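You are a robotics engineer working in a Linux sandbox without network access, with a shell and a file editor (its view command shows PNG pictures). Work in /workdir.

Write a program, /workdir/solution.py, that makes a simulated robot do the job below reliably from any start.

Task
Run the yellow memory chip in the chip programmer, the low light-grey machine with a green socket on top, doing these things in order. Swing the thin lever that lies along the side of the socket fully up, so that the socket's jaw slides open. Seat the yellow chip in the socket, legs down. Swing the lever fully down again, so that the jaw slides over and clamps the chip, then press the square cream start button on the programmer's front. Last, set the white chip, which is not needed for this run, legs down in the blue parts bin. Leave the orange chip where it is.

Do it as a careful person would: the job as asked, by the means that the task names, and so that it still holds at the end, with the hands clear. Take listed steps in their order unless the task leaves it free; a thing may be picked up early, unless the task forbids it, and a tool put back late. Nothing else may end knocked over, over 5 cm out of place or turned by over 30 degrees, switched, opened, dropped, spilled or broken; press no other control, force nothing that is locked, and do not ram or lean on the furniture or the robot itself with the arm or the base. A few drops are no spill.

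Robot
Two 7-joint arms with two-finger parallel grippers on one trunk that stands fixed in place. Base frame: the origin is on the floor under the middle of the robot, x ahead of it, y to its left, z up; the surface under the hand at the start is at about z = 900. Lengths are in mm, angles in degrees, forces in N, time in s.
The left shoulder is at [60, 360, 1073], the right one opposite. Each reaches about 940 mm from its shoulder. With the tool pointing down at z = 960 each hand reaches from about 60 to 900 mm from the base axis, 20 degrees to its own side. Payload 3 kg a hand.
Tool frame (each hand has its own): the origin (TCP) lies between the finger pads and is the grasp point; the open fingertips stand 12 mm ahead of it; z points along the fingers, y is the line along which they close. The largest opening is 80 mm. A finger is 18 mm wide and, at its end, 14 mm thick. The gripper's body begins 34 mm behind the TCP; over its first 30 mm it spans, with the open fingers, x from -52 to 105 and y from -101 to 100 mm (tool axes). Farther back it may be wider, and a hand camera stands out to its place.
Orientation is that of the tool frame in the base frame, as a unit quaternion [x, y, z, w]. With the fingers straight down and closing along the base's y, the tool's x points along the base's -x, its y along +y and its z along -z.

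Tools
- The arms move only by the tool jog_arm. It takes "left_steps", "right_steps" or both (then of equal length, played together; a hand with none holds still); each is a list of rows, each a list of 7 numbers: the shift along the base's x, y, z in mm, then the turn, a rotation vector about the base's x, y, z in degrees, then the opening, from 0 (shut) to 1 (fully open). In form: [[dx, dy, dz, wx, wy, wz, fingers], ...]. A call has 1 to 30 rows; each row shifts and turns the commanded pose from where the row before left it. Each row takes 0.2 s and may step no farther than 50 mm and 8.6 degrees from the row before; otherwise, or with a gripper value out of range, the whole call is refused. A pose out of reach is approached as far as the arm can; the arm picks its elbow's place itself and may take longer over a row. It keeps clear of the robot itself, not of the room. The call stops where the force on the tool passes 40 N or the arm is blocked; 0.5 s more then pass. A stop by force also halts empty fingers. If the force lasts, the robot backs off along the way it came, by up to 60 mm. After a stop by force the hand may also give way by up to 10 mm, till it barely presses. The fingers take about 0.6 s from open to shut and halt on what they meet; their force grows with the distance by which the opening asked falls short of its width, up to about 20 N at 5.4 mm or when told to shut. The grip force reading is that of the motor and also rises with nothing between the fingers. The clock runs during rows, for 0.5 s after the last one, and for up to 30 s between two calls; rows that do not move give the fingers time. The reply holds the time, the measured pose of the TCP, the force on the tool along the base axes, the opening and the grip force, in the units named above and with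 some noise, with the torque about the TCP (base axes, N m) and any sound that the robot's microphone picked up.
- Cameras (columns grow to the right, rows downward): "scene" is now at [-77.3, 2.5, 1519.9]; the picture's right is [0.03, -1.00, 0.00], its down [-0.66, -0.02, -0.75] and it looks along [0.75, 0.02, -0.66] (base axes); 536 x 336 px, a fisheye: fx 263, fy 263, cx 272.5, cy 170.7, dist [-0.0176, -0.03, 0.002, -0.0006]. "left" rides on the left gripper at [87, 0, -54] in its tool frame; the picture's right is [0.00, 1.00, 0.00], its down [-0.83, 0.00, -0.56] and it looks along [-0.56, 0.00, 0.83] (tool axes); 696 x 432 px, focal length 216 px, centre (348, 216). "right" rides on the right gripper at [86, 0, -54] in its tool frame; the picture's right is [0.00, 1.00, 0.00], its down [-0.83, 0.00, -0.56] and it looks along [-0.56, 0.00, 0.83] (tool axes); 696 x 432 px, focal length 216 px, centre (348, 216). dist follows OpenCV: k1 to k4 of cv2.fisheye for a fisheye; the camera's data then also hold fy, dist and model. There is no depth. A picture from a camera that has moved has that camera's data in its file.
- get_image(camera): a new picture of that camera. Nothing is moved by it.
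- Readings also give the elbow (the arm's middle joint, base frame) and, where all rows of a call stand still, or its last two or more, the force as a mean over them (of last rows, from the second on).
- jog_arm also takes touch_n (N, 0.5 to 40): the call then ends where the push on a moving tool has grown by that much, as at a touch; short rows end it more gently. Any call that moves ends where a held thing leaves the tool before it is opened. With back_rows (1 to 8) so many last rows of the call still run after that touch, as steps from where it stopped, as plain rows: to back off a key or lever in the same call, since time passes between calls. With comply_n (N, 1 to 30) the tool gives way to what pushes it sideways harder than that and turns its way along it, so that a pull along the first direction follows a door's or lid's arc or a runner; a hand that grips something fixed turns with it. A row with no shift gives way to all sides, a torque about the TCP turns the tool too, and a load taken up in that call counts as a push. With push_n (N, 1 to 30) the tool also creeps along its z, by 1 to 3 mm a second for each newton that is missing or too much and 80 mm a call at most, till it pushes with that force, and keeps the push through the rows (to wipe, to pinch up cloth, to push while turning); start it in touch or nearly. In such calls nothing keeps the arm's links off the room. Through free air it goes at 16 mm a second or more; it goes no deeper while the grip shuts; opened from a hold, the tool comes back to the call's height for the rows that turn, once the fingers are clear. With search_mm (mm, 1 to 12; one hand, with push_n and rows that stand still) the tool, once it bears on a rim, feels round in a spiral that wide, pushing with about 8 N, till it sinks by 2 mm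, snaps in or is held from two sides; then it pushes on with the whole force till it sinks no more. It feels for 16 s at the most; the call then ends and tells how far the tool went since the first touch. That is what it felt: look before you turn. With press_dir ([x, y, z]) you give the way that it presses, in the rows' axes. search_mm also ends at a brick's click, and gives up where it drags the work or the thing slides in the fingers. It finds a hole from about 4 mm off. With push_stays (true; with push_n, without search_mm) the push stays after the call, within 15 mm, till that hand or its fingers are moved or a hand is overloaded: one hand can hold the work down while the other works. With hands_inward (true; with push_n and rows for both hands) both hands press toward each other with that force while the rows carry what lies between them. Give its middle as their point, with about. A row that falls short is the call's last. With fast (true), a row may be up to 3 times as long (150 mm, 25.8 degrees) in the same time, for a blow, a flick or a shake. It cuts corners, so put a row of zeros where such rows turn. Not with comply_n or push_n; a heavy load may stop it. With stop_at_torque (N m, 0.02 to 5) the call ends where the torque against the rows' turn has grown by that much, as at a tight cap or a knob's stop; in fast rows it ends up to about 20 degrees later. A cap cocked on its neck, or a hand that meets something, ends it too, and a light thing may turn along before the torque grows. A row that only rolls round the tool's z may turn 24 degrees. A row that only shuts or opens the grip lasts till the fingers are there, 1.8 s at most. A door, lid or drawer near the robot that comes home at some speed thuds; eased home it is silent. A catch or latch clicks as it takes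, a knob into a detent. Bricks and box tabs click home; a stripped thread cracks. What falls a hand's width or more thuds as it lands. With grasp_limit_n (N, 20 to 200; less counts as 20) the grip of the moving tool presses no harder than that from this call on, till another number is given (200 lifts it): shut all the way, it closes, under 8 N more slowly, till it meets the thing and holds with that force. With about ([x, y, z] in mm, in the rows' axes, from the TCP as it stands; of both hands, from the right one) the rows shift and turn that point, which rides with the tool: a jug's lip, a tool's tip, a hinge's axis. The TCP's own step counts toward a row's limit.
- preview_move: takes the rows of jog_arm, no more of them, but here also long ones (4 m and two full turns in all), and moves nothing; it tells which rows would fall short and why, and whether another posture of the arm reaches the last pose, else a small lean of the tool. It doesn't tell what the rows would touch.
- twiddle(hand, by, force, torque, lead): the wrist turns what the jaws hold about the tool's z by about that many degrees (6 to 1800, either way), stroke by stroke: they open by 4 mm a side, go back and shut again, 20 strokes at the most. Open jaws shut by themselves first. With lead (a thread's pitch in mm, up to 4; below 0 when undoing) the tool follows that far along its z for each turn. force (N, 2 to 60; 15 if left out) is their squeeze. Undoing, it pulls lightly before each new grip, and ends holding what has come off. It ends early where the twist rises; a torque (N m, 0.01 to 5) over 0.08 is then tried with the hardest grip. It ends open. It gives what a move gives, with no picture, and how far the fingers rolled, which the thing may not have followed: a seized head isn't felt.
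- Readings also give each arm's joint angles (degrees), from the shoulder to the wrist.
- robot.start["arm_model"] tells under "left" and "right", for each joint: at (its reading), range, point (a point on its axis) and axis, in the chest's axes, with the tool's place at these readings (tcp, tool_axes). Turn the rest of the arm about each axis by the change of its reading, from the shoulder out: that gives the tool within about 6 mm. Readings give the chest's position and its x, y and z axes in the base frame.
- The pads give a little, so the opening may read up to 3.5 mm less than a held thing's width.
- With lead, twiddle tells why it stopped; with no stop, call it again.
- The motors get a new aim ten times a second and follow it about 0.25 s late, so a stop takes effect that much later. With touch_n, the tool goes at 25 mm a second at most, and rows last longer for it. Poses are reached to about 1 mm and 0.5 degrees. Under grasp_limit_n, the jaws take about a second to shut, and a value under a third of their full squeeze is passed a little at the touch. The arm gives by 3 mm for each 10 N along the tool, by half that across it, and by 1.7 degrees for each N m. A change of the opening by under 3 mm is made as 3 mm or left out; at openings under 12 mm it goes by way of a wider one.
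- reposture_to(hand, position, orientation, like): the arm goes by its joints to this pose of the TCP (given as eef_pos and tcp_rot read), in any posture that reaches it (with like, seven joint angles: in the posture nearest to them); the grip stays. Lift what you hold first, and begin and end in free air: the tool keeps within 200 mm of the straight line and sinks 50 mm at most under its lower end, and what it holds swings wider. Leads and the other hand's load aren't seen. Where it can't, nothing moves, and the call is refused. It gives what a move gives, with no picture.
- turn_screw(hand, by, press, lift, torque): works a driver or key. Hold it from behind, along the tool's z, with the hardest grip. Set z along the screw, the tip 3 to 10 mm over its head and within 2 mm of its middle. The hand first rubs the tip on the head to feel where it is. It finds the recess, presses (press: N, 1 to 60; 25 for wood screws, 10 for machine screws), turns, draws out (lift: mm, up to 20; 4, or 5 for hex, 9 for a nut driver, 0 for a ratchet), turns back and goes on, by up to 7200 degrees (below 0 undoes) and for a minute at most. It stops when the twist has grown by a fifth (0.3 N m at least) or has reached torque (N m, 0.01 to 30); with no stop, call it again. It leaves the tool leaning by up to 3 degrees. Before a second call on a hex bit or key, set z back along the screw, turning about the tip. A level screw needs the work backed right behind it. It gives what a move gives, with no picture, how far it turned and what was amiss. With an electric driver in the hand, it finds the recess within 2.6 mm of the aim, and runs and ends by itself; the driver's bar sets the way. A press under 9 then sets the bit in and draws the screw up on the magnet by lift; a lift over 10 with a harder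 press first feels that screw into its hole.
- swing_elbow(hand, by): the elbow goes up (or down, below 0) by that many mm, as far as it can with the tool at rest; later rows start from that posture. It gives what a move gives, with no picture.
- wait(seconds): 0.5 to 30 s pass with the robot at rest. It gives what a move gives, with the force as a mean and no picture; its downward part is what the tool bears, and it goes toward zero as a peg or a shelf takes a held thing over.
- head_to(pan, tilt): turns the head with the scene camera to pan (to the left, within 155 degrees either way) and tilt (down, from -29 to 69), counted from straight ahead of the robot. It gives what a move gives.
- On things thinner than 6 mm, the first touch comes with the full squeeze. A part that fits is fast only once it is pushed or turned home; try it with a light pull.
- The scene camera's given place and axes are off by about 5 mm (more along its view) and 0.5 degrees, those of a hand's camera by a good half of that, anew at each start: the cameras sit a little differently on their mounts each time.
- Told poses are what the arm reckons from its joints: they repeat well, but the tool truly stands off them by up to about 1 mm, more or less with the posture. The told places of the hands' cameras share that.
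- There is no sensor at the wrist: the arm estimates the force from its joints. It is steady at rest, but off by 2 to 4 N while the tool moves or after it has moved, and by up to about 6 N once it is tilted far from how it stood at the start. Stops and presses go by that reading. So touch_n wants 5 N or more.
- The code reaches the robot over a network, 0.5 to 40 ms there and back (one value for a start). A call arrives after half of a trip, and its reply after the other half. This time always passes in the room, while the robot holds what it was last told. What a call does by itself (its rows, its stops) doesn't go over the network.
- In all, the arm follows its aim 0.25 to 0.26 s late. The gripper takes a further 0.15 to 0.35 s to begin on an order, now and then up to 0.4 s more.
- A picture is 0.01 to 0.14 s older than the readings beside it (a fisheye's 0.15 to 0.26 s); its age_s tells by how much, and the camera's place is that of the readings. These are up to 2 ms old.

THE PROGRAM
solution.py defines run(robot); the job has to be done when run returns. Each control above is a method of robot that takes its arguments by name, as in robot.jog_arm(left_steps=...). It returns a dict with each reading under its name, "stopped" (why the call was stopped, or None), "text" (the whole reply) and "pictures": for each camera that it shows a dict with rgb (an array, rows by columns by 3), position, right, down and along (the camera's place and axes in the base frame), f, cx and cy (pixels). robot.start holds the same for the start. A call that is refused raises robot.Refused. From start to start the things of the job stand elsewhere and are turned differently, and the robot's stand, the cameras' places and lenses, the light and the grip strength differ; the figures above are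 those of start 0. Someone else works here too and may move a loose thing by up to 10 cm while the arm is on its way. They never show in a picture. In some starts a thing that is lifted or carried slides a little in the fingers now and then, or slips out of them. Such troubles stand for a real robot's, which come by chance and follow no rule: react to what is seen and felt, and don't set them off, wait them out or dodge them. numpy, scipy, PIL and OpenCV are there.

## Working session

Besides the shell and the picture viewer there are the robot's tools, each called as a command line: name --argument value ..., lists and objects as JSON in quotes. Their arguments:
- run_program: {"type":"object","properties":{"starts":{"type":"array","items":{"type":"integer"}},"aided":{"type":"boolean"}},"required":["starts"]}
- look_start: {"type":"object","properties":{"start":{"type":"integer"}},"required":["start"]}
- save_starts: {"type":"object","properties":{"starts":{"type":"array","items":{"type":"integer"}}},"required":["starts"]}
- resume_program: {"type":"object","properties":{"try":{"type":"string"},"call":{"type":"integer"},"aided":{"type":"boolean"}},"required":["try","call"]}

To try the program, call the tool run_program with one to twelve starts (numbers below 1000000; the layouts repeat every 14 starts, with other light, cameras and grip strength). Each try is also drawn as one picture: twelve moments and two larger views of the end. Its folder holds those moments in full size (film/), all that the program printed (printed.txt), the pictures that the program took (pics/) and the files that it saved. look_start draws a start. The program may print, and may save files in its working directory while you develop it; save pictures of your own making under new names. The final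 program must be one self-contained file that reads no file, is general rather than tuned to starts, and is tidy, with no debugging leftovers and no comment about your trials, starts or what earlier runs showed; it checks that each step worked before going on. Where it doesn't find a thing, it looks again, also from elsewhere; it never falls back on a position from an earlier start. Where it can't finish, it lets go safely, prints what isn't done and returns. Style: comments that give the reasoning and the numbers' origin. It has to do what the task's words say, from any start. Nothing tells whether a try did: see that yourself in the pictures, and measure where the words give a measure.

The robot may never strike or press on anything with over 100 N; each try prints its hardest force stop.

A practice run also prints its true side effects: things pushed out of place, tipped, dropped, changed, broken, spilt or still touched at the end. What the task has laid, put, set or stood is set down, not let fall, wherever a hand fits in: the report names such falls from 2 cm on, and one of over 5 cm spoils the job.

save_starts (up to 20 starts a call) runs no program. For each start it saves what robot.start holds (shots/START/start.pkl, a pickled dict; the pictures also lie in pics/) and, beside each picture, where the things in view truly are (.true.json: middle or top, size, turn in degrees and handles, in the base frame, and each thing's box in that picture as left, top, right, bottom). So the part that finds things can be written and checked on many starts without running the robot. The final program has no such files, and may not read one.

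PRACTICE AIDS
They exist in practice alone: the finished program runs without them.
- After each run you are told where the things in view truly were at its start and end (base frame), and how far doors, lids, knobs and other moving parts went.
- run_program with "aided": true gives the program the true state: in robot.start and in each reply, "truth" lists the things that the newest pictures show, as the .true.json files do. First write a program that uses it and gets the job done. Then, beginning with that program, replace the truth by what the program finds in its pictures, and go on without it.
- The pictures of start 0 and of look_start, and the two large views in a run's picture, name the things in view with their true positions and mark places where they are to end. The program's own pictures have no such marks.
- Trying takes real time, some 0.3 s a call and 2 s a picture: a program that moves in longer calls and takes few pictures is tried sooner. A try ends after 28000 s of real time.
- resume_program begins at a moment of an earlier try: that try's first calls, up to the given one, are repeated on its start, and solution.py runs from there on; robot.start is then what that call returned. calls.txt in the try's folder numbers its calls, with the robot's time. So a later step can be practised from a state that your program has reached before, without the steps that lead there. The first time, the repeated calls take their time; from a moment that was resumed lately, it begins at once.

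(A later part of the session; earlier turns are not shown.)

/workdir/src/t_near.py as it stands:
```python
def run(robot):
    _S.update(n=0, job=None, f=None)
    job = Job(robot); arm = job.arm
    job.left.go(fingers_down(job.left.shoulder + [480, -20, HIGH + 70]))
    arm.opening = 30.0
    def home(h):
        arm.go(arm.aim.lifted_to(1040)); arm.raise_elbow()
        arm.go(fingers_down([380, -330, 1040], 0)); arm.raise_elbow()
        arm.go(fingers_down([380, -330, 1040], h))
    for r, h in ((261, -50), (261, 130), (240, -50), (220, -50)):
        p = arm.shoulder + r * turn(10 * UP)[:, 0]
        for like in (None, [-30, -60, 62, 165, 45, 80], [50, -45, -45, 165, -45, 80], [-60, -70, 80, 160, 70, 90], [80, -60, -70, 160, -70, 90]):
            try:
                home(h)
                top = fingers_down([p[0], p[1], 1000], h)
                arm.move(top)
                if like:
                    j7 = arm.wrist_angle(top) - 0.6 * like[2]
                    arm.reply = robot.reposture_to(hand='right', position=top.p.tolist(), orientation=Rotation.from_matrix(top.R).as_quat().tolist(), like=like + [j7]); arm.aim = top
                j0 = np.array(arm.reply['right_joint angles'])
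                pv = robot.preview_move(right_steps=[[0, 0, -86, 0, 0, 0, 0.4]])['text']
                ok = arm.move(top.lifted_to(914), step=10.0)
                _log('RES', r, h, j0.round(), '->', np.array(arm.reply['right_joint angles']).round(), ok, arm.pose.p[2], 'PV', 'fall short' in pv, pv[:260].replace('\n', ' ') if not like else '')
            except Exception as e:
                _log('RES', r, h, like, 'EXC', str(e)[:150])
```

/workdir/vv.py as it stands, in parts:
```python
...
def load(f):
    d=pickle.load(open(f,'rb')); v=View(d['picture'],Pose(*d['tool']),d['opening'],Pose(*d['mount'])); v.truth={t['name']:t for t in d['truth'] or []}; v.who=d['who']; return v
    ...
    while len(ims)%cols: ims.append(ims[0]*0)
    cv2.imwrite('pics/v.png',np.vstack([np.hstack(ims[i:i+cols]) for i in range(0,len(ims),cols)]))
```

run_program --starts '[100,101,102,103,104,105,106,107,108,109,110,111]'

```text
start 100: the program ran to its end; ended at 176 s after 122 calls; force stops 0; side effects: none; picture: runs/018_start100/film.png
truly, at the start (base frame, mm): socket lever middle [696.0, -682.0, 972.0], turned to 85.0 degrees (shut 0.0, open 85.0); boot memory chip middle [340.0, -277.0, 905.0], turned -18.0 degrees; chip socket top [743.0, -671.0, 964.0], turned -135.0 degrees; chip programmer start button middle [645.0, -664.0, 933.0], slid to -0.0 (shut 0.0, open 3.0); blank memory chip middle [665.0, 33.0, 905.0], turned -124.0 degrees; parts bin top [523.0, -173.0, 904.0], turned 166.0 degrees; circuit board middle [209.0, -802.0, 905.0], turned -135.0 degrees; rechargeable cell middle [261.0, -692.0, 907.0], turned -135.0 degrees; rechargeable cell middle [288.0, -718.0, 907.0], turned -135.0 degrees; air nozzle middle [308.0, -781.0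, 913.0], turned -135.0 degrees; air nozzle middle [343.0, -746.0, 913.0], turned -135.0 degrees; ultrasonic bath start button middle [313.0, -905.0, 933.0], slid to -0.0 (shut 0.0, open 3.0); flux brush middle [283.0, -877.0, 905.0], turned -135.0 degrees; sponge middle [110.0, -951.0, 916.0]; bath cup middle [418.0, -926.0, 1001.0], turned -45.0 degrees; ultrasonic bath middle [418.0, -926.0, 954.0], turned -45.0 degrees
truly, at the end (base frame, mm): socket lever middle [696.0, -685.0, 972.0], turned to 84.9 degrees (shut 0.0, open 85.0); boot memory chip middle [742.0, -671.0, 969.0], turned -134.0 degrees; chip socket top [743.0, -673.0, 964.0], turned -134.0 degrees; chip programmer start button middle [646.0, -668.0, 933.0], slid to -0.0 (shut 0.0, open 3.0); blank memory chip middle [523.0, -174.0, 909.0], turned -48.0 degrees; parts bin top [523.0, -173.0, 904.0], turned 166.0 degrees; test memory chip middle [619.0, -343.0, 905.0], turned -135.0 degrees; resistor substrate middle [795.0, -251.0, 909.0], turned -135.0 degrees; resistor substrate middle [840.0, -206.0, 909.0], turned -135.0 degrees; black work tray top [863.0, -184.0, 903.0], turned -135.0 degrees; chip eraser start button middle [755.0, -463.0, 933.0], slid to -0.0 (shut 0.0, open 3.0); resistor substrate middle [885.0, -161.0, 909.0], turned -135.0 degrees
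truly, parts that move: socket lever turns from 0 (shut) to 85 (open) degrees: 85 at the start, -0 to 85 on the way, 84.9 at the end; chip programmer start button slides from 0 (shut) to 3 (open) mm: -0 at the start, -0 to 3 on the way, -0 at the end; ultrasonic bath start button slides from 0 (shut) to 3 (open) mm: -0 at the start, -0 to -0 on the way, -0 at the end; socket jaw slides from 0 (shut) to 4 (open) mm: 4.3 at the start, -0 to 4.3 on the way, 4.3 at the end; chip eraser start button slides from 0 (shut) to 3 (open) mm: -0 at the start, -0 to -0 on the way, -0 at the end; eraser drawer slides from 0 (shut) to 115 (open) mm: 0 at the start, 0 to 0 on the way, 0 at the end; cell charger start button slides from 0 (shut) to 3 (open) mm: -0 at the start, -0 to -0 on the way, -0 at the end; trim stage start button slides from 0 (shut) to 3 (open) mm: -0 at the start, -0 to -0 on the way, -0 at the end

start 101: the program ran to its end; ended at 163 s after 121 calls; force stops 0; side effects: none; picture: runs/018_start101/film.png
truly, at the start (base frame, mm): boot memory chip middle [354.0, -283.0, 905.0], turned -135.0 degrees; chip socket top [743.0, -671.0, 964.0], turned -135.0 degrees; blank memory chip middle [658.0, 21.0, 905.0], turned -45.0 degrees; parts bin top [617.0, -164.0, 904.0], turned -126.0 degrees; rechargeable cell middle [261.0, -692.0, 907.0], turned -135.0 degrees; rechargeable cell middle [288.0, -718.0, 907.0], turned -135.0 degrees; air nozzle middle [343.0, -746.0, 913.0], turned -135.0 degrees; air nozzle middle [308.0, -781.0, 913.0], turned -135.0 degrees; test memory chip middle [619.0, -343.0, 905.0], turned -135.0 degrees; cell charger start button middle [525.0, -806.0, 933.0], slid to -0.0 (shut 0.0, open 3.0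); circuit board middle [209.0, -802.0, 905.0], turned -135.0 degrees; chip eraser start button middle [755.0, -463.0, 933.0], slid to -0.0 (shut 0.0, open 3.0); cell charger middle [605.0, -816.0, 934.0], turned -45.0 degrees
truly, at the end (base frame, mm): chip socket top [743.0, -672.0, 964.0], turned -134.0 degrees; blank memory chip middle [615.0, -163.0, 909.0], turned -92.0 degrees; parts bin top [617.0, -164.0, 904.0], turned -126.0 degrees; test memory chip middle [619.0, -343.0, 905.0], turned -135.0 degrees; resistor substrate middle [795.0, -251.0, 909.0], turned -135.0 degrees; resistor substrate middle [840.0, -206.0, 909.0], turned -135.0 degrees; black work tray top [863.0, -184.0, 903.0], turned -135.0 degrees; resistor substrate middle [885.0, -161.0, 909.0], turned -135.0 degrees; resistance tester start button middle [907.0, -311.0, 933.0], slid to -0.0 (shut 0.0, open 3.0); chip eraser start button middle [755.0, -463.0, 933.0], slid to -0.0 (shut 0.0, open 3.0); resistor substrate middle [931.0, -116.0, 909.0], turned -135.0 degrees; eraser drawer middle [840.0, -465.0, 973.0], slid to 0.0 (shut 0.0, open 115.0)
truly, parts that move: cell charger start button slides from 0 (shut) to 3 (open) mm: -0 at the start, -0 to -0 on the way, -0 at the end; chip eraser start button slides from 0 (shut) to 3 (open) mm: -0 at the start, -0 to -0 on the way, -0 at the end; socket jaw slides from 0 (shut) to 4 (open) mm: 4.3 at the start, -0 to 4.3 on the way, 4.3 at the end; eraser drawer slides from 0 (shut) to 115 (open) mm: 0 at the start, 0 to 0 on the way, 0 at the end; socket lever turns from 0 (shut) to 85 (open) degrees: 85 at the start, -0 to 85 on the way, 84.9 at the end; chip programmer start button slides from 0 (shut) to 3 (open) mm: -0 at the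 start, -0 to 2.9 on the way, -0 at the end; resistance tester start button slides from 0 (shut) to 3 (open) mm: -0 at the start, -0 to -0 on the way, -0 at the end; trim stage start button slides from 0 (shut) to 3 (open) mm: -0 at the start, -0 to -0 on the way, -0 at the end

start 102: the program ran to its end; ended at 170 s after 121 calls; force stops 0; side effects: none; picture: runs/018_start102/film.png
truly, at the start (base frame, mm): socket lever middle [696.0, -682.0, 972.0], turned to 85.0 degrees (shut 0.0, open 85.0); boot memory chip middle [354.0, -283.0, 905.0], turned -135.0 degrees; chip socket top [743.0, -671.0, 964.0], turned -135.0 degrees; chip programmer start button middle [645.0, -664.0, 933.0], slid to -0.0 (shut 0.0, open 3.0); blank memory chip middle [651.0, 38.0, 905.0], turned 8.0 degrees; parts bin top [595.0, -138.0, 904.0], turned -88.0 degrees; test memory chip middle [619.0, -343.0, 905.0], turned -135.0 degrees; rechargeable cell middle [261.0, -692.0, 907.0], turned -135.0 degrees; rechargeable cell middle [288.0, -718.0, 907.0], turned -135.0 degrees; air nozzle middle [343.0, -746.0, 913.0], turned -135.0 degrees; chip eraser start button middle [755.0, -463.0, 933.0], slid to -0.0 (shut 0.0, open 3.0)
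truly, at the end (base frame, mm): socket lever middle [696.0, -682.0, 972.0], turned to 84.9 degrees (shut 0.0, open 85.0); boot memory chip middle [742.0, -669.0, 969.0], turned -135.0 degrees; chip socket top [743.0, -671.0, 964.0], turned -135.0 degrees; chip programmer start button middle [646.0, -665.0, 933.0], slid to -0.0 (shut 0.0, open 3.0); blank memory chip middle [594.0, -141.0, 909.0], turned -54.0 degrees; parts bin top [595.0, -138.0, 904.0], turned -88.0 degrees; test memory chip middle [619.0, -343.0, 905.0], turned -135.0 degrees; resistor substrate middle [795.0, -251.0, 909.0], turned -135.0 degrees; resistor substrate middle [840.0, -206.0, 909.0], turned -135.0 degrees; black work tray top [863.0, -184.0, 903.0], turned -135.0 degrees; resistor substrate middle [885.0, -161.0, 909.0], turned -135.0 degrees; resistor substrate middle [931.0, -116.0, 909.0], turned -135.0 degrees; resistance tester start button middle [907.0, -311.0, 933.0], slid to -0.0 (shut 0.0, open 3.0); chip eraser start button middle [755.0, -463.0, 933.0], slid to -0.0 (shut 0.0, open 3.0); eraser drawer middle [840.0, -465.0, 973.0], slid to 0.0 (shut 0.0, open 115.0)
truly, parts that move: socket lever turns from 0 (shut) to 85 (open) degrees: 85 at the start, -0 to 85 on the way, 84.9 at the end; chip programmer start button slides from 0 (shut) to 3 (open) mm: -0 at the start, -0 to 3 on the way, -0 at the end; chip eraser start button slides from 0 (shut) to 3 (open) mm: -0 at the start, -0 to -0 on the way, -0 at the end; socket jaw slides from 0 (shut) to 4 (open) mm: 4.3 at the start, -0 to 4.3 on the way, 4.3 at the end; eraser drawer slides from 0 (shut) to 115 (open) mm: 0 at the start, 0 to 0 on the way, 0 at the end; cell charger start button slides from 0 (shut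) to 3 (open) mm: -0 at the start, -0 to -0 on the way, -0 at the end; resistance tester start button slides from 0 (shut) to 3 (open) mm: -0 at the start, -0 to -0 on the way, -0 at the end; trim stage start button slides from 0 (shut) to 3 (open) mm: -0 at the start, -0 to -0 on the way, -0 at the end

start 103: the program ran to its end; ended at 170 s after 120 calls; force stops 0; side effects: none; picture: runs/018_start103/film.png
truly, at the start (base frame, mm): socket lever middle [696.0, -682.0, 972.0], turned to 85.0 degrees (shut 0.0, open 85.0); boot memory chip middle [354.0, -283.0, 905.0], turned -135.0 degrees; chip socket top [743.0, -671.0, 964.0], turned -135.0 degrees; chip programmer start button middle [645.0, -664.0, 933.0], slid to -0.0 (shut 0.0, open 3.0); blank memory chip middle [648.0, 28.0, 905.0], turned -1.0 degrees; parts bin top [590.0, -109.0, 904.0], turned 154.0 degrees; rechargeable cell middle [261.0, -692.0, 907.0], turned -135.0 degrees; rechargeable cell middle [288.0, -718.0, 907.0], turned -135.0 degrees; air nozzle middle [343.0, -746.0, 913.0], turned -135.0 degrees; air nozzle middle [308.0, -781.0, 913.0], turned -135.0 degrees; cell charger start button middle [525.0, -806.0, 933.0], slid to -0.0 (shut 0.0, open 3.0); circuit board middle [209.0, -802.0, 905.0], turned -135.0 degrees; bath cup middle [418.0, -926.0, 1001.0], turned -45.0 degrees; cell charger middle [605.0, -816.0, 934.0], turned -45.0 degrees
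truly, at the end (base frame, mm): socket lever middle [695.0, -683.0, 972.0], turned to 84.9 degrees (shut 0.0, open 85.0); boot memory chip middle [741.0, -671.0, 969.0], turned -135.0 degrees; chip socket top [743.0, -673.0, 964.0], turned -135.0 degrees; chip programmer start button middle [645.0, -666.0, 933.0], slid to -0.0 (shut 0.0, open 3.0); blank memory chip middle [590.0, -112.0, 909.0], turned 8.0 degrees; parts bin top [590.0, -109.0, 904.0], turned 154.0 degrees; test memory chip middle [619.0, -343.0, 905.0], turned -135.0 degrees; resistor substrate middle [795.0, -251.0, 909.0], turned -135.0 degrees; resistor substrate middle [840.0, -206.0, 909.0], turned -135.0 degrees; black work tray top [863.0, -184.0, 903.0], turned -135.0 degrees; resistor substrate middle [885.0, -161.0, 909.0], turned -135.0 degrees; resistor substrate middle [931.0, -116.0, 909.0], turned -135.0 degrees; resistance tester start button middle [907.0, -311.0, 933.0], slid to -0.0 (shut 0.0, open 3.0); chip eraser start button middle [755.0, -463.0, 933.0], slid to -0.0 (shut 0.0, open 3.0)
truly, parts that move: socket lever turns from 0 (shut) to 85 (open) degrees: 85 at the start, -0 to 85 on the way, 84.9 at the end; chip programmer start button slides from 0 (shut) to 3 (open) mm: -0 at the start, -0 to 3 on the way, -0 at the end; cell charger start button slides from 0 (shut) to 3 (open) mm: -0 at the start, -0 to -0 on the way, -0 at the end; socket jaw slides from 0 (shut) to 4 (open) mm: 4.3 at the start, -0 to 4.3 on the way, 4.3 at the end; chip eraser start button slides from 0 (shut) to 3 (open) mm: -0 at the start, -0 to -0 on the way, -0 at the end; eraser drawer slides from 0 (shut) to 115 (open) mm: 0 at the start, 0 to 0 on the way, 0 at the end; resistance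 tester start button slides from 0 (shut) to 3 (open) mm: -0 at the start, -0 to -0 on the way, -0 at the end; trim stage start button slides from 0 (shut) to 3 (open) mm: -0 at the start, -0 to -0 on the way, -0 at the end

start 104: the program ran to its end; ended at 172 s after 123 calls; force stops 0; side effects: none; picture: runs/018_start104/film.png
truly, at the start (base frame, mm): socket lever middle [696.0, -682.0, 972.0], turned to 85.0 degrees (shut 0.0, open 85.0); boot memory chip middle [354.0, -288.0, 905.0], turned 96.0 degrees; chip socket top [743.0, -671.0, 964.0], turned -135.0 degrees; chip programmer start button middle [645.0, -664.0, 933.0], slid to -0.0 (shut 0.0, open 3.0); blank memory chip middle [671.0, 31.0, 905.0], turned 147.0 degrees; parts bin top [619.0, -123.0, 904.0], turned -149.0 degrees; rechargeable cell middle [261.0, -692.0, 907.0], turned -135.0 degrees; rechargeable cell middle [288.0, -718.0, 907.0], turned -135.0 degrees; air nozzle middle [343.0, -746.0, 913.0], turned -135.0 degrees; air nozzle middle [308.0, -781.0, 913.0], turned -135.0 degrees; cell charger start button middle [525.0, -806.0, 933.0], slid to -0.0 (shut 0.0, open 3.0); test memory chip middle [619.0, -343.0, 905.0], turned -135.0 degrees; circuit board middle [209.0, -802.0, 905.0], turned -135.0 degrees; cell charger middle [605.0, -816.0, 934.0], turned -45.0 degrees; chip eraser start button middle [755.0, -463.0, 933.0], slid to -0.0 (shut 0.0, open 3.0); socket jaw middle [749.0, -678.0, 967.0], slid to 4.3 (shut 0.0, open 4.0)
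truly, at the end (base frame, mm): socket lever middle [695.0, -683.0, 972.0], turned to 84.9 degrees (shut 0.0, open 85.0); boot memory chip middle [741.0, -671.0, 969.0], turned -134.0 degrees; chip socket top [742.0, -672.0, 964.0], turned -134.0 degrees; chip programmer start button middle [645.0, -666.0, 933.0], slid to -0.0 (shut 0.0, open 3.0); blank memory chip middle [619.0, -126.0, 909.0], turned 177.0 degrees; parts bin top [619.0, -123.0, 904.0], turned -149.0 degrees; resistor substrate middle [795.0, -251.0, 909.0], turned -135.0 degrees; test memory chip middle [619.0, -343.0, 905.0], turned -135.0 degrees; resistor substrate middle [840.0, -206.0, 909.0], turned -135.0 degrees; black work tray top [863.0, -184.0, 903.0], turned -135.0 degrees; resistor substrate middle [885.0, -161.0, 909.0], turned -135.0 degrees; resistor substrate middle [931.0, -116.0, 909.0], turned -135.0 degrees; resistance tester start button middle [907.0, -311.0, 933.0], slid to -0.0 (shut 0.0, open 3.0); chip eraser start button middle [755.0, -463.0, 933.0], slid to -0.0 (shut 0.0, open 3.0); eraser drawer middle [840.0, -465.0, 973.0], slid to 0.0 (shut 0.0, open 115.0); trim stage start button middle [1009.0, -53.0, 933.0], slid to -0.0 (shut 0.0, open 3.0)
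truly, parts that move: socket lever turns from 0 (shut) to 85 (open) degrees: 85 at the start, -0 to 85 on the way, 84.9 at the end; chip programmer start button slides from 0 (shut) to 3 (open) mm: -0 at the start, -0 to 3 on the way, -0 at the end; cell charger start button slides from 0 (shut) to 3 (open) mm: -0 at the start, -0 to -0 on the way, -0 at the end; chip eraser start button slides from 0 (shut) to 3 (open) mm: -0 at the start, -0 to -0 on the way, -0 at the end; socket jaw slides from 0 (shut) to 4 (open) mm: 4.3 at the start, -0 to 4.3 on the way, 4.3 at the end; eraser drawer slides from 0 (shut) to 115 (open) mm: 0 at the start, 0 to 0 on the way, 0 at the end; resistance tester start button slides from 0 (shut) to 3 (open) mm: -0 at the start, -0 to -0 on the way, -0 at the end; trim stage start button slides from 0 (shut) to 3 (open) mm: -0 at the start, -0 to -0 on the way, -0 at the end

start 105: the program ran to its end; ended at 168 s after 120 calls; force stops 0; side effects: none; picture: runs/018_start105/film.png
truly, at the start (base frame, mm): socket lever middle [696.0, -682.0, 972.0], turned to 85.0 degrees (shut 0.0, open 85.0); boot memory chip middle [354.0, -283.0, 905.0], turned -135.0 degrees; chip socket top [743.0, -671.0, 964.0], turned -135.0 degrees; chip programmer start button middle [645.0, -664.0, 933.0], slid to -0.0 (shut 0.0, open 3.0); blank memory chip middle [652.0, 6.0, 905.0], turned 11.0 degrees; parts bin top [517.0, -227.0, 904.0], turned -81.0 degrees; test memory chip middle [619.0, -343.0, 905.0], turned -135.0 degrees; rechargeable cell middle [261.0, -692.0, 907.0], turned -135.0 degrees; air nozzle middle [343.0, -746.0, 913.0], turned -135.0 degrees; rechargeable cell middle [288.0, -718.0, 907.0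], turned -135.0 degrees; chip eraser start button middle [755.0, -463.0, 933.0], slid to -0.0 (shut 0.0, open 3.0); cell charger start button middle [525.0, -806.0, 933.0], slid to -0.0 (shut 0.0, open 3.0); air nozzle middle [308.0, -781.0, 913.0], turned -135.0 degrees; socket jaw middle [749.0, -678.0, 967.0], slid to 4.3 (shut 0.0, open 4.0)
truly, at the end (base frame, mm): socket lever middle [696.0, -684.0, 972.0], turned to 84.9 degrees (shut 0.0, open 85.0); boot memory chip middle [742.0, -671.0, 969.0], turned -134.0 degrees; chip socket top [743.0, -673.0, 964.0], turned -134.0 degrees; chip programmer start button middle [646.0, -666.0, 933.0], slid to -0.0 (shut 0.0, open 3.0); blank memory chip middle [518.0, -227.0, 909.0], turned -25.0 degrees; parts bin top [517.0, -227.0, 904.0], turned -81.0 degrees; test memory chip middle [619.0, -343.0, 905.0], turned -135.0 degrees; resistor substrate middle [795.0, -251.0, 909.0], turned -135.0 degrees; chip eraser start button middle [755.0, -463.0, 933.0], slid to -0.0 (shut 0.0, open 3.0); resistor substrate middle [840.0, -206.0, 909.0], turned -135.0 degrees; black work tray top [863.0, -184.0, 903.0], turned -135.0 degrees; eraser drawer middle [840.0, -465.0, 973.0], slid to 0.0 (shut 0.0, open 115.0); resistor substrate middle [885.0, -161.0, 909.0], turned -135.0 degrees
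truly, parts that move: socket lever turns from 0 (shut) to 85 (open) degrees: 85 at the start, -0 to 85 on the way, 84.9 at the end; chip programmer start button slides from 0 (shut) to 3 (open) mm: -0 at the start, -0 to 3 on the way, -0 at the end; chip eraser start button slides from 0 (shut) to 3 (open) mm: -0 at the start, -0 to -0 on the way, -0 at the end; cell charger start button slides from 0 (shut) to 3 (open) mm: -0 at the start, -0 to -0 on the way, -0 at the end; socket jaw slides from 0 (shut) to 4 (open) mm: 4.3 at the start, -0 to 4.3 on the way, 4.3 at the end; eraser drawer slides from 0 (shut) to 115 (open) mm: 0 at the start, 0 to 0 on the way, 0 at the end; resistance tester start button slides from 0 (shut) to 3 (open) mm: -0 at the start, -0 to -0 on the way, -0 at the end; trim stage start button slides from 0 (shut) to 3 (open) mm: -0 at the start, -0 to -0 on the way, -0 at the end

start 106: the program ran to its end; ended at 169 s after 122 calls; force stops 0; side effects: none; picture: runs/018_start106/film.png
truly, at the start (base frame, mm): socket lever middle [696.0, -682.0, 972.0], turned to 85.0 degrees (shut 0.0, open 85.0); boot memory chip middle [354.0, -283.0, 905.0], turned -135.0 degrees; chip socket top [743.0, -671.0, 964.0], turned -135.0 degrees; chip programmer start button middle [645.0, -664.0, 933.0], slid to -0.0 (shut 0.0, open 3.0); blank memory chip middle [682.0, 21.0, 905.0], turned 2.0 degrees; parts bin top [637.0, -126.0, 904.0], turned -137.0 degrees; circuit board middle [209.0, -802.0, 905.0], turned -135.0 degrees; rechargeable cell middle [261.0, -692.0, 907.0], turned -135.0 degrees; rechargeable cell middle [288.0, -718.0, 907.0], turned -135.0 degrees; air nozzle middle [308.0, -781.0, 913.0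], turned -135.0 degrees; air nozzle middle [343.0, -746.0, 913.0], turned -135.0 degrees; ultrasonic bath start button middle [313.0, -905.0, 933.0], slid to -0.0 (shut 0.0, open 3.0); flux brush middle [283.0, -877.0, 905.0], turned -135.0 degrees; sponge middle [110.0, -951.0, 916.0]; bath cup middle [418.0, -926.0, 1001.0], turned -45.0 degrees; ultrasonic bath middle [418.0, -926.0, 954.0], turned -45.0 degrees
truly, at the end (base frame, mm): socket lever middle [696.0, -684.0, 972.0], turned to 84.9 degrees (shut 0.0, open 85.0); boot memory chip middle [741.0, -671.0, 969.0], turned -134.0 degrees; chip socket top [743.0, -673.0, 964.0], turned -134.0 degrees; chip programmer start button middle [645.0, -667.0, 933.0], slid to -0.0 (shut 0.0, open 3.0); blank memory chip middle [639.0, -129.0, 909.0], turned 9.0 degrees; parts bin top [637.0, -126.0, 904.0], turned -137.0 degrees; resistor substrate middle [795.0, -251.0, 909.0], turned -135.0 degrees; resistor substrate middle [840.0, -206.0, 909.0], turned -135.0 degrees; test memory chip middle [619.0, -343.0, 905.0], turned -135.0 degrees; black work tray top [863.0, -184.0, 903.0], turned -135.0 degrees; resistor substrate middle [885.0, -161.0, 909.0], turned -135.0 degrees; resistor substrate middle [931.0, -116.0, 909.0], turned -135.0 degrees; resistance tester start button middle [907.0, -311.0, 933.0], slid to -0.0 (shut 0.0, open 3.0); chip eraser start button middle [755.0, -463.0, 933.0], slid to -0.0 (shut 0.0, open 3.0); eraser drawer middle [840.0, -465.0, 973.0], slid to 0.0 (shut 0.0, open 115.0); trim stage start button middle [1009.0, -53.0, 933.0], slid to -0.0 (shut 0.0, open 3.0)
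truly, parts that move: socket lever turns from 0 (shut) to 85 (open) degrees: 85 at the start, -0 to 85 on the way, 84.9 at the end; chip programmer start button slides from 0 (shut) to 3 (open) mm: -0 at the start, -0 to 2.7 on the way, -0 at the end; ultrasonic bath start button slides from 0 (shut) to 3 (open) mm: -0 at the start, -0 to -0 on the way, -0 at the end; socket jaw slides from 0 (shut) to 4 (open) mm: 4.3 at the start, -0 to 4.3 on the way, 4.3 at the end; chip eraser start button slides from 0 (shut) to 3 (open) mm: -0 at the start, -0 to -0 on the way, -0 at the end; eraser drawer slides from 0 (shut) to 115 (open) mm: 0 at the start, 0 to 0 on the way, 0 at the end; cell charger start button slides from 0 (shut) to 3 (open) mm: -0 at the start, -0 to -0 on the way, -0 at the end; trim stage start button slides from 0 (shut) to 3 (open) mm: -0 at the start, -0 to -0 on the way, -0 at the end

start 107: the program ran to its end; ended at 199 s after 143 calls; force stops 0; side effects: none; picture: runs/018_start107/film.png
truly, at the start (base frame, mm): boot memory chip middle [368.0, -270.0, 905.0], turned 75.0 degrees; chip socket top [743.0, -671.0, 964.0], turned -135.0 degrees; chip programmer start button middle [645.0, -664.0, 933.0], slid to -0.0 (shut 0.0, open 3.0); blank memory chip middle [682.0, 19.0, 905.0], turned -116.0 degrees; parts bin top [540.0, -204.0, 904.0], turned -27.0 degrees; rechargeable cell middle [261.0, -692.0, 907.0], turned -135.0 degrees; rechargeable cell middle [288.0, -718.0, 907.0], turned -135.0 degrees; air nozzle middle [343.0, -746.0, 913.0], turned -135.0 degrees; test memory chip middle [619.0, -343.0, 905.0], turned -135.0 degrees; air nozzle middle [308.0, -781.0, 913.0], turned -135.0 degrees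; resistor substrate middle [795.0, -251.0, 909.0], turned -135.0 degrees; circuit board middle [209.0, -802.0, 905.0], turned -135.0 degrees; cell charger start button middle [525.0, -806.0, 933.0], slid to -0.0 (shut 0.0, open 3.0); resistor substrate middle [840.0, -206.0, 909.0], turned -135.0 degrees
truly, at the end (base frame, mm): boot memory chip middle [741.0, -670.0, 969.0], turned -135.0 degrees; chip socket top [743.0, -672.0, 964.0], turned -135.0 degrees; chip programmer start button middle [645.0, -665.0, 933.0], slid to -0.0 (shut 0.0, open 3.0); blank memory chip middle [538.0, -206.0, 909.0], turned -61.0 degrees; parts bin top [540.0, -204.0, 904.0], turned -27.0 degrees; test memory chip middle [619.0, -343.0, 905.0], turned -135.0 degrees; resistor substrate middle [795.0, -251.0, 909.0], turned -135.0 degrees; resistor substrate middle [840.0, -206.0, 909.0], turned -135.0 degrees; chip eraser start button middle [755.0, -463.0, 933.0], slid to -0.0 (shut 0.0, open 3.0); black work tray top [863.0, -184.0, 903.0], turned -135.0 degrees; resistor substrate middle [885.0, -161.0, 909.0], turned -135.0 degrees; eraser drawer middle [840.0, -465.0, 973.0], slid to 0.0 (shut 0.0, open 115.0); resistance tester start button middle [907.0, -311.0, 933.0], slid to -0.0 (shut 0.0, open 3.0)
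truly, parts that move: chip programmer start button slides from 0 (shut) to 3 (open) mm: -0 at the start, -0 to 2.4 on the way, -0 at the end; cell charger start button slides from 0 (shut) to 3 (open) mm: -0 at the start, -0 to -0 on the way, -0 at the end; socket jaw slides from 0 (shut) to 4 (open) mm: 4.3 at the start, -0 to 4.3 on the way, 4.3 at the end; chip eraser start button slides from 0 (shut) to 3 (open) mm: -0 at the start, -0 to -0 on the way, -0 at the end; eraser drawer slides from 0 (shut) to 115 (open) mm: 0 at the start, 0 to 0 on the way, 0 at the end; socket lever turns from 0 (shut) to 85 (open) degrees: 85 at the start, -0 to 85 on the way, 84.9 at the end; resistance tester start button slides from 0 (shut) to 3 (open) mm: -0 at the start, -0 to -0 on the way, -0 at the end; trim stage start button slides from 0 (shut) to 3 (open) mm: -0 at the start, -0 to -0 on the way, -0 at the end

start 108: the program ran to its end; ended at 199 s after 145 calls; force stops 0; side effects: none; picture: runs/018_start108/film.png
truly, at the start (base frame, mm): socket lever middle [660.0, -717.0, 972.0], turned to 85.0 degrees (shut 0.0, open 85.0); boot memory chip middle [311.0, -298.0, 905.0], turned 79.0 degrees; chip socket top [707.0, -707.0, 964.0], turned -135.0 degrees; chip programmer start button middle [610.0, -700.0, 933.0], slid to -0.0 (shut 0.0, open 3.0); blank memory chip middle [622.0, -14.0, 905.0], turned -45.0 degrees; parts bin top [514.0, -272.0, 904.0], turned 41.0 degrees; rechargeable cell middle [226.0, -727.0, 907.0], turned -135.0 degrees; test memory chip middle [584.0, -378.0, 905.0], turned -135.0 degrees; air nozzle middle [308.0, -781.0, 913.0], turned -135.0 degrees; rechargeable cell middle [253.0, -754.0,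 907.0], turned -135.0 degrees; cell charger start button middle [490.0, -841.0, 933.0], slid to -0.0 (shut 0.0, open 3.0); air nozzle middle [273.0, -817.0, 913.0], turned -135.0 degrees; chip eraser start button middle [719.0, -498.0, 933.0], slid to -0.0 (shut 0.0, open 3.0); socket jaw middle [714.0, -713.0, 967.0], slid to 4.3 (shut 0.0, open 4.0)
truly, at the end (base frame, mm): socket lever middle [660.0, -718.0, 972.0], turned to 84.9 degrees (shut 0.0, open 85.0); boot memory chip middle [706.0, -706.0, 969.0], turned -135.0 degrees; chip socket top [707.0, -708.0, 964.0], turned -135.0 degrees; chip programmer start button middle [610.0, -701.0, 933.0], slid to -0.0 (shut 0.0, open 3.0); blank memory chip middle [514.0, -270.0, 909.0], turned -106.0 degrees; parts bin top [514.0, -272.0, 904.0], turned 41.0 degrees; test memory chip middle [584.0, -378.0, 905.0], turned -135.0 degrees; resistor substrate middle [760.0, -287.0, 909.0], turned -135.0 degrees; chip eraser start button middle [719.0, -498.0, 933.0], slid to -0.0 (shut 0.0, open 3.0); resistor substrate middle [805.0, -242.0, 909.0], turned -135.0 degrees; black work tray top [827.0, -219.0, 903.0], turned -135.0 degrees; eraser drawer middle [805.0, -500.0, 973.0], slid to 0.0 (shut 0.0, open 115.0); resistor substrate middle [850.0, -196.0, 909.0], turned -135.0 degrees; resistance tester start button middle [871.0, -346.0, 933.0], slid to -0.0 (shut 0.0, open 3.0); chip eraser middle [835.0, -530.0, 967.0], turned -45.0 degrees
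truly, parts that move: socket lever turns from 0 (shut) to 85 (open) degrees: 85 at the start, -0 to 85 on the way, 84.9 at the end; chip programmer start button slides from 0 (shut) to 3 (open) mm: -0 at the start, -0 to 3 on the way, -0 at the end; cell charger start button slides from 0 (shut) to 3 (open) mm: -0 at the start, -0 to -0 on the way, -0 at the end; chip eraser start button slides from 0 (shut) to 3 (open) mm: -0 at the start, -0 to -0 on the way, -0 at the end; socket jaw slides from 0 (shut) to 4 (open) mm: 4.3 at the start, -0 to 4.3 on the way, 4.3 at the end; eraser drawer slides from 0 (shut) to 115 (open) mm: 0 at the start, 0 to 0 on the way, 0 at the end; resistance tester start button slides from 0 (shut) to 3 (open) mm: -0 at the start, -0 to -0 on the way, -0 at the end; trim stage start button slides from 0 (shut) to 3 (open) mm: -0 at the start, -0 to -0 on the way, -0 at the end

start 109: the program ran to its end; ended at 203 s after 145 calls; force stops 0; side effects: none; picture: runs/018_start109/film.png
truly, at the start (base frame, mm): socket lever middle [660.0, -717.0, 972.0], turned to 85.0 degrees (shut 0.0, open 85.0); boot memory chip middle [313.0, -296.0, 905.0], turned -140.0 degrees; chip socket top [707.0, -707.0, 964.0], turned -135.0 degrees; chip programmer start button middle [610.0, -700.0, 933.0], slid to -0.0 (shut 0.0, open 3.0); blank memory chip middle [622.0, -14.0, 905.0], turned -45.0 degrees; parts bin top [463.0, -314.0, 904.0], turned 56.0 degrees; air nozzle middle [308.0, -781.0, 913.0], turned -135.0 degrees; rechargeable cell middle [226.0, -727.0, 907.0], turned -135.0 degrees; rechargeable cell middle [253.0, -754.0, 907.0], turned -135.0 degrees; cell charger start button middle [490.0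, -841.0, 933.0], slid to -0.0 (shut 0.0, open 3.0); test memory chip middle [584.0, -378.0, 905.0], turned -135.0 degrees; air nozzle middle [273.0, -817.0, 913.0], turned -135.0 degrees; socket jaw middle [714.0, -713.0, 967.0], slid to 4.3 (shut 0.0, open 4.0); chip eraser start button middle [719.0, -498.0, 933.0], slid to -0.0 (shut 0.0, open 3.0); cell charger middle [570.0, -852.0, 934.0], turned -45.0 degrees; chip programmer middle [718.0, -717.0, 937.0], turned -45.0 degrees
truly, at the end (base frame, mm): chip socket top [708.0, -708.0, 964.0], turned -134.0 degrees; blank memory chip middle [523.0, -249.0, 909.0], turned -90.0 degrees; parts bin top [524.0, -247.0, 904.0], turned 56.0 degrees; test memory chip middle [584.0, -378.0, 905.0], turned -135.0 degrees; resistor substrate middle [760.0, -287.0, 909.0], turned -135.0 degrees; resistor substrate middle [805.0, -242.0, 909.0], turned -135.0 degrees; chip eraser start button middle [719.0, -498.0, 933.0], slid to -0.0 (shut 0.0, open 3.0); black work tray top [827.0, -219.0, 903.0], turned -135.0 degrees; resistor substrate middle [850.0, -196.0, 909.0], turned -135.0 degrees; eraser drawer middle [805.0, -500.0, 973.0], slid to 0.0 (shut 0.0, open 115.0); resistance tester start button middle [871.0, -346.0, 933.0], slid to -0.0 (shut 0.0, open 3.0); resistor substrate middle [895.0, -151.0, 909.0], turned -135.0 degrees
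truly, parts that move: socket lever turns from 0 (shut) to 85 (open) degrees: 85 at the start, -0 to 85 on the way, 84.9 at the end; chip programmer start button slides from 0 (shut) to 3 (open) mm: -0 at the start, -0 to 3 on the way, -0 at the end; cell charger start button slides from 0 (shut) to 3 (open) mm: -0 at the start, -0 to -0 on the way, -0 at the end; socket jaw slides from 0 (shut) to 4 (open) mm: 4.3 at the start, -0 to 4.3 on the way, 4.3 at the end; chip eraser start button slides from 0 (shut) to 3 (open) mm: -0 at the start, -0 to -0 on the way, -0 at the end; eraser drawer slides from 0 (shut) to 115 (open) mm: 0 at the start, 0 to 0 on the way, 0 at the end; probe arm turns from 0 (shut) to 95 (open) degrees: 95 at the start, 95 to 95 on the way, 95 at the end; resistance tester start button slides from 0 (shut) to 3 (open) mm: -0 at the start, -0 to -0 on the way, -0 at the end

start 110: the program ran to its end; ended at 201 s after 143 calls; force stops 0; side effects: none; picture: runs/018_start110/film.png
truly, at the start (base frame, mm): socket lever middle [696.0, -682.0, 972.0], turned to 85.0 degrees (shut 0.0, open 85.0); boot memory chip middle [329.0, -282.0, 905.0], turned -52.0 degrees; chip socket top [743.0, -671.0, 964.0], turned -135.0 degrees; chip programmer start button middle [645.0, -664.0, 933.0], slid to -0.0 (shut 0.0, open 3.0); blank memory chip middle [643.0, 24.0, 905.0], turned 143.0 degrees; parts bin top [481.0, -219.0, 904.0], turned 120.0 degrees; air nozzle middle [343.0, -746.0, 913.0], turned -135.0 degrees; rechargeable cell middle [261.0, -692.0, 907.0], turned -135.0 degrees; rechargeable cell middle [288.0, -718.0, 907.0], turned -135.0 degrees; cell charger start button middle [525.0, -806.0, 933.0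], slid to -0.0 (shut 0.0, open 3.0); air nozzle middle [308.0, -781.0, 913.0], turned -135.0 degrees; test memory chip middle [619.0, -343.0, 905.0], turned -135.0 degrees; cell charger middle [605.0, -816.0, 934.0], turned -45.0 degrees; socket jaw middle [749.0, -678.0, 967.0], slid to 4.3 (shut 0.0, open 4.0); chip eraser start button middle [755.0, -463.0, 933.0], slid to -0.0 (shut 0.0, open 3.0); bath cup middle [418.0, -926.0, 1001.0], turned -45.0 degrees
truly, at the end (base frame, mm): socket lever middle [695.0, -683.0, 972.0], turned to 84.9 degrees (shut 0.0, open 85.0); boot memory chip middle [741.0, -670.0, 969.0], turned -134.0 degrees; chip socket top [742.0, -672.0, 964.0], turned -134.0 degrees; chip programmer start button middle [644.0, -666.0, 933.0], slid to -0.0 (shut 0.0, open 3.0); blank memory chip middle [482.0, -219.0, 909.0], turned 176.0 degrees; parts bin top [481.0, -219.0, 904.0], turned 120.0 degrees; test memory chip middle [619.0, -343.0, 905.0], turned -135.0 degrees; resistor substrate middle [795.0, -251.0, 909.0], turned -135.0 degrees; chip eraser start button middle [755.0, -463.0, 933.0], slid to -0.0 (shut 0.0, open 3.0); resistor substrate middle [840.0, -206.0, 909.0], turned -135.0 degrees; black work tray top [863.0, -184.0, 903.0], turned -135.0 degrees
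truly, parts that move: socket lever turns from 0 (shut) to 85 (open) degrees: 85 at the start, -0 to 85 on the way, 84.9 at the end; chip programmer start button slides from 0 (shut) to 3 (open) mm: -0 at the start, -0 to 3 on the way, -0 at the end; cell charger start button slides from 0 (shut) to 3 (open) mm: -0 at the start, -0 to -0 on the way, -0 at the end; socket jaw slides from 0 (shut) to 4 (open) mm: 4.3 at the start, -0 to 4.3 on the way, 4.3 at the end; chip eraser start button slides from 0 (shut) to 3 (open) mm: -0 at the start, -0 to -0 on the way, -0 at the end; eraser drawer slides from 0 (shut) to 115 (open) mm: 0 at the start, 0 to 0 on the way, 0 at the end; trim stage start button slides from 0 (shut) to 3 (open) mm: -0 at the start, -0 to -0 on the way, -0 at the end; resistance tester start button slides from 0 (shut) to 3 (open) mm: -0 at the start, -0 to -0 on the way, -0 at the end

start 111: the program ran to its end; ended at 176 s after 121 calls; force stops 0; side effects: none; picture: runs/018_start111/film.png
truly, at the start (base frame, mm): socket lever middle [696.0, -682.0, 972.0], turned to 85.0 degrees (shut 0.0, open 85.0); boot memory chip middle [354.0, -283.0, 905.0], turned -135.0 degrees; chip socket top [743.0, -671.0, 964.0], turned -135.0 degrees; chip programmer start button middle [645.0, -664.0, 933.0], slid to -0.0 (shut 0.0, open 3.0); blank memory chip middle [662.0, 10.0, 905.0], turned -177.0 degrees; parts bin top [557.0, -174.0, 904.0], turned -146.0 degrees; circuit board middle [209.0, -802.0, 905.0], turned -135.0 degrees; rechargeable cell middle [261.0, -692.0, 907.0], turned -135.0 degrees; rechargeable cell middle [288.0, -718.0, 907.0], turned -135.0 degrees; air nozzle middle [308.0, -781.0, 913.0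], turned -135.0 degrees; ultrasonic bath start button middle [313.0, -905.0, 933.0], slid to -0.0 (shut 0.0, open 3.0); air nozzle middle [343.0, -746.0, 913.0], turned -135.0 degrees; flux brush middle [283.0, -877.0, 905.0], turned -135.0 degrees; bath cup middle [418.0, -926.0, 1001.0], turned -45.0 degrees; sponge middle [110.0, -951.0, 916.0]; ultrasonic bath middle [418.0, -926.0, 954.0], turned -45.0 degrees
truly, at the end (base frame, mm): socket lever middle [695.0, -683.0, 972.0], turned to 84.9 degrees (shut 0.0, open 85.0); boot memory chip middle [741.0, -670.0, 969.0], turned -135.0 degrees; chip socket top [743.0, -672.0, 964.0], turned -135.0 degrees; chip programmer start button middle [645.0, -665.0, 933.0], slid to -0.0 (shut 0.0, open 3.0); blank memory chip middle [559.0, -176.0, 909.0], turned 158.0 degrees; parts bin top [557.0, -174.0, 904.0], turned -146.0 degrees; test memory chip middle [619.0, -343.0, 905.0], turned -135.0 degrees; resistor substrate middle [795.0, -251.0, 909.0], turned -135.0 degrees; resistor substrate middle [840.0, -206.0, 909.0], turned -135.0 degrees; black work tray top [863.0, -184.0, 903.0], turned -135.0 degrees; resistor substrate middle [885.0, -161.0, 909.0], turned -135.0 degrees; chip eraser start button middle [755.0, -463.0, 933.0], slid to -0.0 (shut 0.0, open 3.0); resistance tester start button middle [907.0, -311.0, 933.0], slid to -0.0 (shut 0.0, open 3.0); eraser drawer middle [840.0, -465.0, 973.0], slid to 0.0 (shut 0.0, open 115.0); resistor substrate middle [931.0, -116.0, 909.0], turned -135.0 degrees
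truly, parts that move: socket lever turns from 0 (shut) to 85 (open) degrees: 85 at the start, -0 to 85 on the way, 84.9 at the end; chip programmer start button slides from 0 (shut) to 3 (open) mm: -0 at the start, -0 to 3 on the way, -0 at the end; ultrasonic bath start button slides from 0 (shut) to 3 (open) mm: -0 at the start, -0 to -0 on the way, -0 at the end; socket jaw slides from 0 (shut) to 4 (open) mm: 4.3 at the start, 0 to 4.3 on the way, 4.3 at the end; chip eraser start button slides from 0 (shut) to 3 (open) mm: -0 at the start, -0 to -0 on the way, -0 at the end; eraser drawer slides from 0 (shut) to 115 (open) mm: 0 at the start, 0 to 0 on the way, 0 at the end; cell charger start button slides from 0 (shut) to 3 (open) mm: -0 at the start, -0 to -0 on the way, -0 at the end; resistance tester start button slides from 0 (shut) to 3 (open) mm: -0 at the start, -0 to -0 on the way, -0 at the end
```

```bash
cd /workdir && for d in runs/018_*; do echo "$d: $(cat $d/printed.txt | tr '\n' ' ')"; done; ls runs/018_start107 runs/018_start107/pics | head -50; grep -n -i -B2 -A2 "click" runs/018_start107/calls.txt | cut -c1-260 | head; sed -n 88,100p runs/018_start107/calls.txt | cut -c1-200; grep -h "click" runs/01[56]_*/log.txt | grep press_b | cut -c1-150
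```

```text
runs/018_start100: 
runs/018_start101: 
runs/018_start102: 
runs/018_start103: 
runs/018_start104: 
runs/018_start105: 
runs/018_start106: 
runs/018_start107: 
runs/018_start108: 
runs/018_start109: 
runs/018_start110: 
runs/018_start111: 
runs/018_start107:
calls.txt
film
film.png
pics
printed.txt
solution.py

runs/018_start107/pics:
000_left.json
000_left.png
000_right.json
000_right.png
000_scene.json
000_scene.png
005_right.json
005_right.png
008_right.json
008_right.png
012_right.json
012_right.png
023_right.json
023_right.png
033_right.json
033_right.png
038_right.json
038_right.png
041_right.json
041_right.png
046_right.json
046_right.png
064_right.json
064_right.png
068_right.json
068_right.png
073_right.json
073_right.png
087_right.json
087_right.png
100_right.json
100_right.png
104_right.json
104_right.png
115_right.json
115_right.png
123_right.json
123_right.png
135_right.json
135_right.png
139_right.json
88 119.7 s jog_arm
89 121.2 s jog_arm
90 122.3 s jog_arm
91 126.2 s jog_arm
92 127.7 s jog_arm
93 128.6 s jog_arm
94 129.9 s jog_arm
95 130.9 s wait
96 130.9 s get_image
97 132.2 s jog_arm
98 133.0 s jog_arm
99 136.4 s jog_arm
100 137.3 s jog_arm
  m t115.5 press_button<_press [-87.7 -64.1 -29.6] err [-1.3  1.5 -0.7] 0.3 F [-6.   3.6  0.4] w 0.0 j7 5/18 J15,26,-41  ['heard: click']
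  m t109.2 press_button<_press [-88.  -65.  -29.8] err [-2.2  1.  -0.8] 0.5 F [-3.3  3.8  1.2] w 0.0 j7 22/18 J-2,21,-25 stopped in row 10 (right hand
  m t119.9 press_button<_press [-86.1 -64.6 -29.1] err [-0.6 -0.  -0.1] 0.1 F [-4.   4.5 -0.4] w 0.0 j7 8/17 J12,24,-38  ['heard: click']
  m t117.3 press_button<_press [-87.1 -63.4 -28.9] err [-0.4  1.5  0.1] 0.2 F [-5.3  5.4 -0.3] w 0.0 j7 23/17 J-4,21,-23  ['heard: click']
  m t126.1 press_button<_press [-86.5 -63.  -28.7] err [0.3 1.4 0.2] 0.1 F [-4.7  3.6  0.8] w 0.0 j7 16/18 J6,23,-32  ['heard: click']
  m t128.1 press_button<_press [-86.3 -63.7 -28.8] err [-0.   0.7  0.2] 0.2 F [-2.3  4.2 -0.1] w 0.0 j7 30/19 J-9,20,-18  ['heard: click']
  m t118.5 press_button<_press [-85.8 -64.3 -29.2] err [-0.1 -0.  -0.3] 0.1 F [-4.7  3.8 -3.1] w 0.0 j7 8/17 J10,24,-36  ['heard: click']
  m t150.8 press_button<_press [-86.9 -64.3 -28.6] err [-0.9  0.7  0.3] 0.2 F [-3.5  3.2  0.8] w 0.0 j7 11/12 J-6,19,-25  ['heard: click']
  m t159.8 press_button<_press [-88.7 -63.8 -29.8] err [-1.8  2.4 -0.9] 0.2 F [-3.1  2.5 -1.8] w 0.0 j7 19/13 J-15,18,-16 stopped in row 10 (right han
  m t148.0 press_button<_press [-87.2 -63.8 -30. ] err [-0.7  1.3 -1. ] 0.5 F [-5.3  2.9 -0.3] w 0.0 j7 15/13 J-7,19,-24  ['heard: click']
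  m t112.2 press_button<_press [-87.  -64.  -29.7] err [-0.8  1.1 -0.8] 0.5 F [-4.   3.8  1.7] w 0.0 j7 17/17 J3,22,-29  ['heard: click']
  m t113.8 press_button<_press [-87.3 -64.  -29. ] err [-1.   1.2 -0.1] 0.2 F [-2.2  4.1 -0.5] w 0.0 j7 12/18 J8,23,-34  ['heard: click']
  m t143.8 press_button<_press [-87.  -63.3 -29.2] err [-0.3  1.5 -0.3] 0.2 F [-3.5  4.8  0.5] w 0.0 j7 22/17 J-4,21,-23  ['heard: click']
  m t140.6 press_button<_press [-86.6 -63.9 -29.4] err [-0.4  0.9 -0.5] 0.5 F [-4.5  4.4 -1.1] w 0.0 j7 16/17 J3,22,-30  ['heard: click']
  m t112.7 press_button<_press [-86.4 -64.  -29. ] err [-0.3  0.6 -0.1] 0.3 F [-3.8  3.   0.7] w 0.0 j7 16/17 J4,22,-30  ['heard: click']
  m t112.5 press_button<_press [-86.9 -64.  -29.4] err [-0.7  1.  -0.5] 0.3 F [-4.   3.1 -0.5] w 0.0 j7 18/18 J3,22,-30  ['heard: click']
  m t113.0 press_button<_press [-86.8 -64.3 -29.4] err [-0.8  0.7 -0.5] 0.4 F [-2.7  4.   0.6] w 0.0 j7 18/17 J1,22,-28  ['heard: click']
  m t112.6 press_button<_press [-86.8 -64.2 -29. ] err [-0.7  0.8 -0.1] 0.5 F [-5.2  5.6 -1.9] w 0.0 j7 -2/17 J22,29,-48  ['heard: click']
```

```bash
cd /workdir && cat > endpics.py <<'E'
# endpics.py RUN : for each start, the last lever picture and the last picture (bin)
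import sys,glob,json,cv2,numpy as np
tiles=[]
for d in sorted(glob.glob(f'runs/{sys.argv[1]}_start*')):
    fs=sorted(glob.glob(d+'/pics/*_right.png'))[1:]
    pos=[np.array(json.load(open(f[:-3]+'json'))['position']) for f in fs]
    pos=[p*1000 if np.abs(p).max()<10 else p for p in pos]
    near=[f for f,p in zip(fs,pos) if p[1]<-560 and p[0]>560]
    a=cv2.imread(near[-1])[::-1,::-1][175:275,265:435]; b=cv2.imread(fs[-1])[::-1,::-1][150:250,290:405]
    t=cv2.resize(np.hstack([a,b]),None,fx=1.6,fy=1.6,interpolation=cv2.INTER_CUBIC); cv2.putText(t,d.split('start')[1],(4,16),0,.55,(0,255,255),2); tiles.append(t)
while len(tiles)%3: tiles.append(tiles[0]*0)
cv2.imwrite('pics/v.png',np.vstack([np.hstack(tiles[i:i+3]) for i in range(0,len(tiles),3)]))
E
python endpics.py 018
```

```text
(no output)
```

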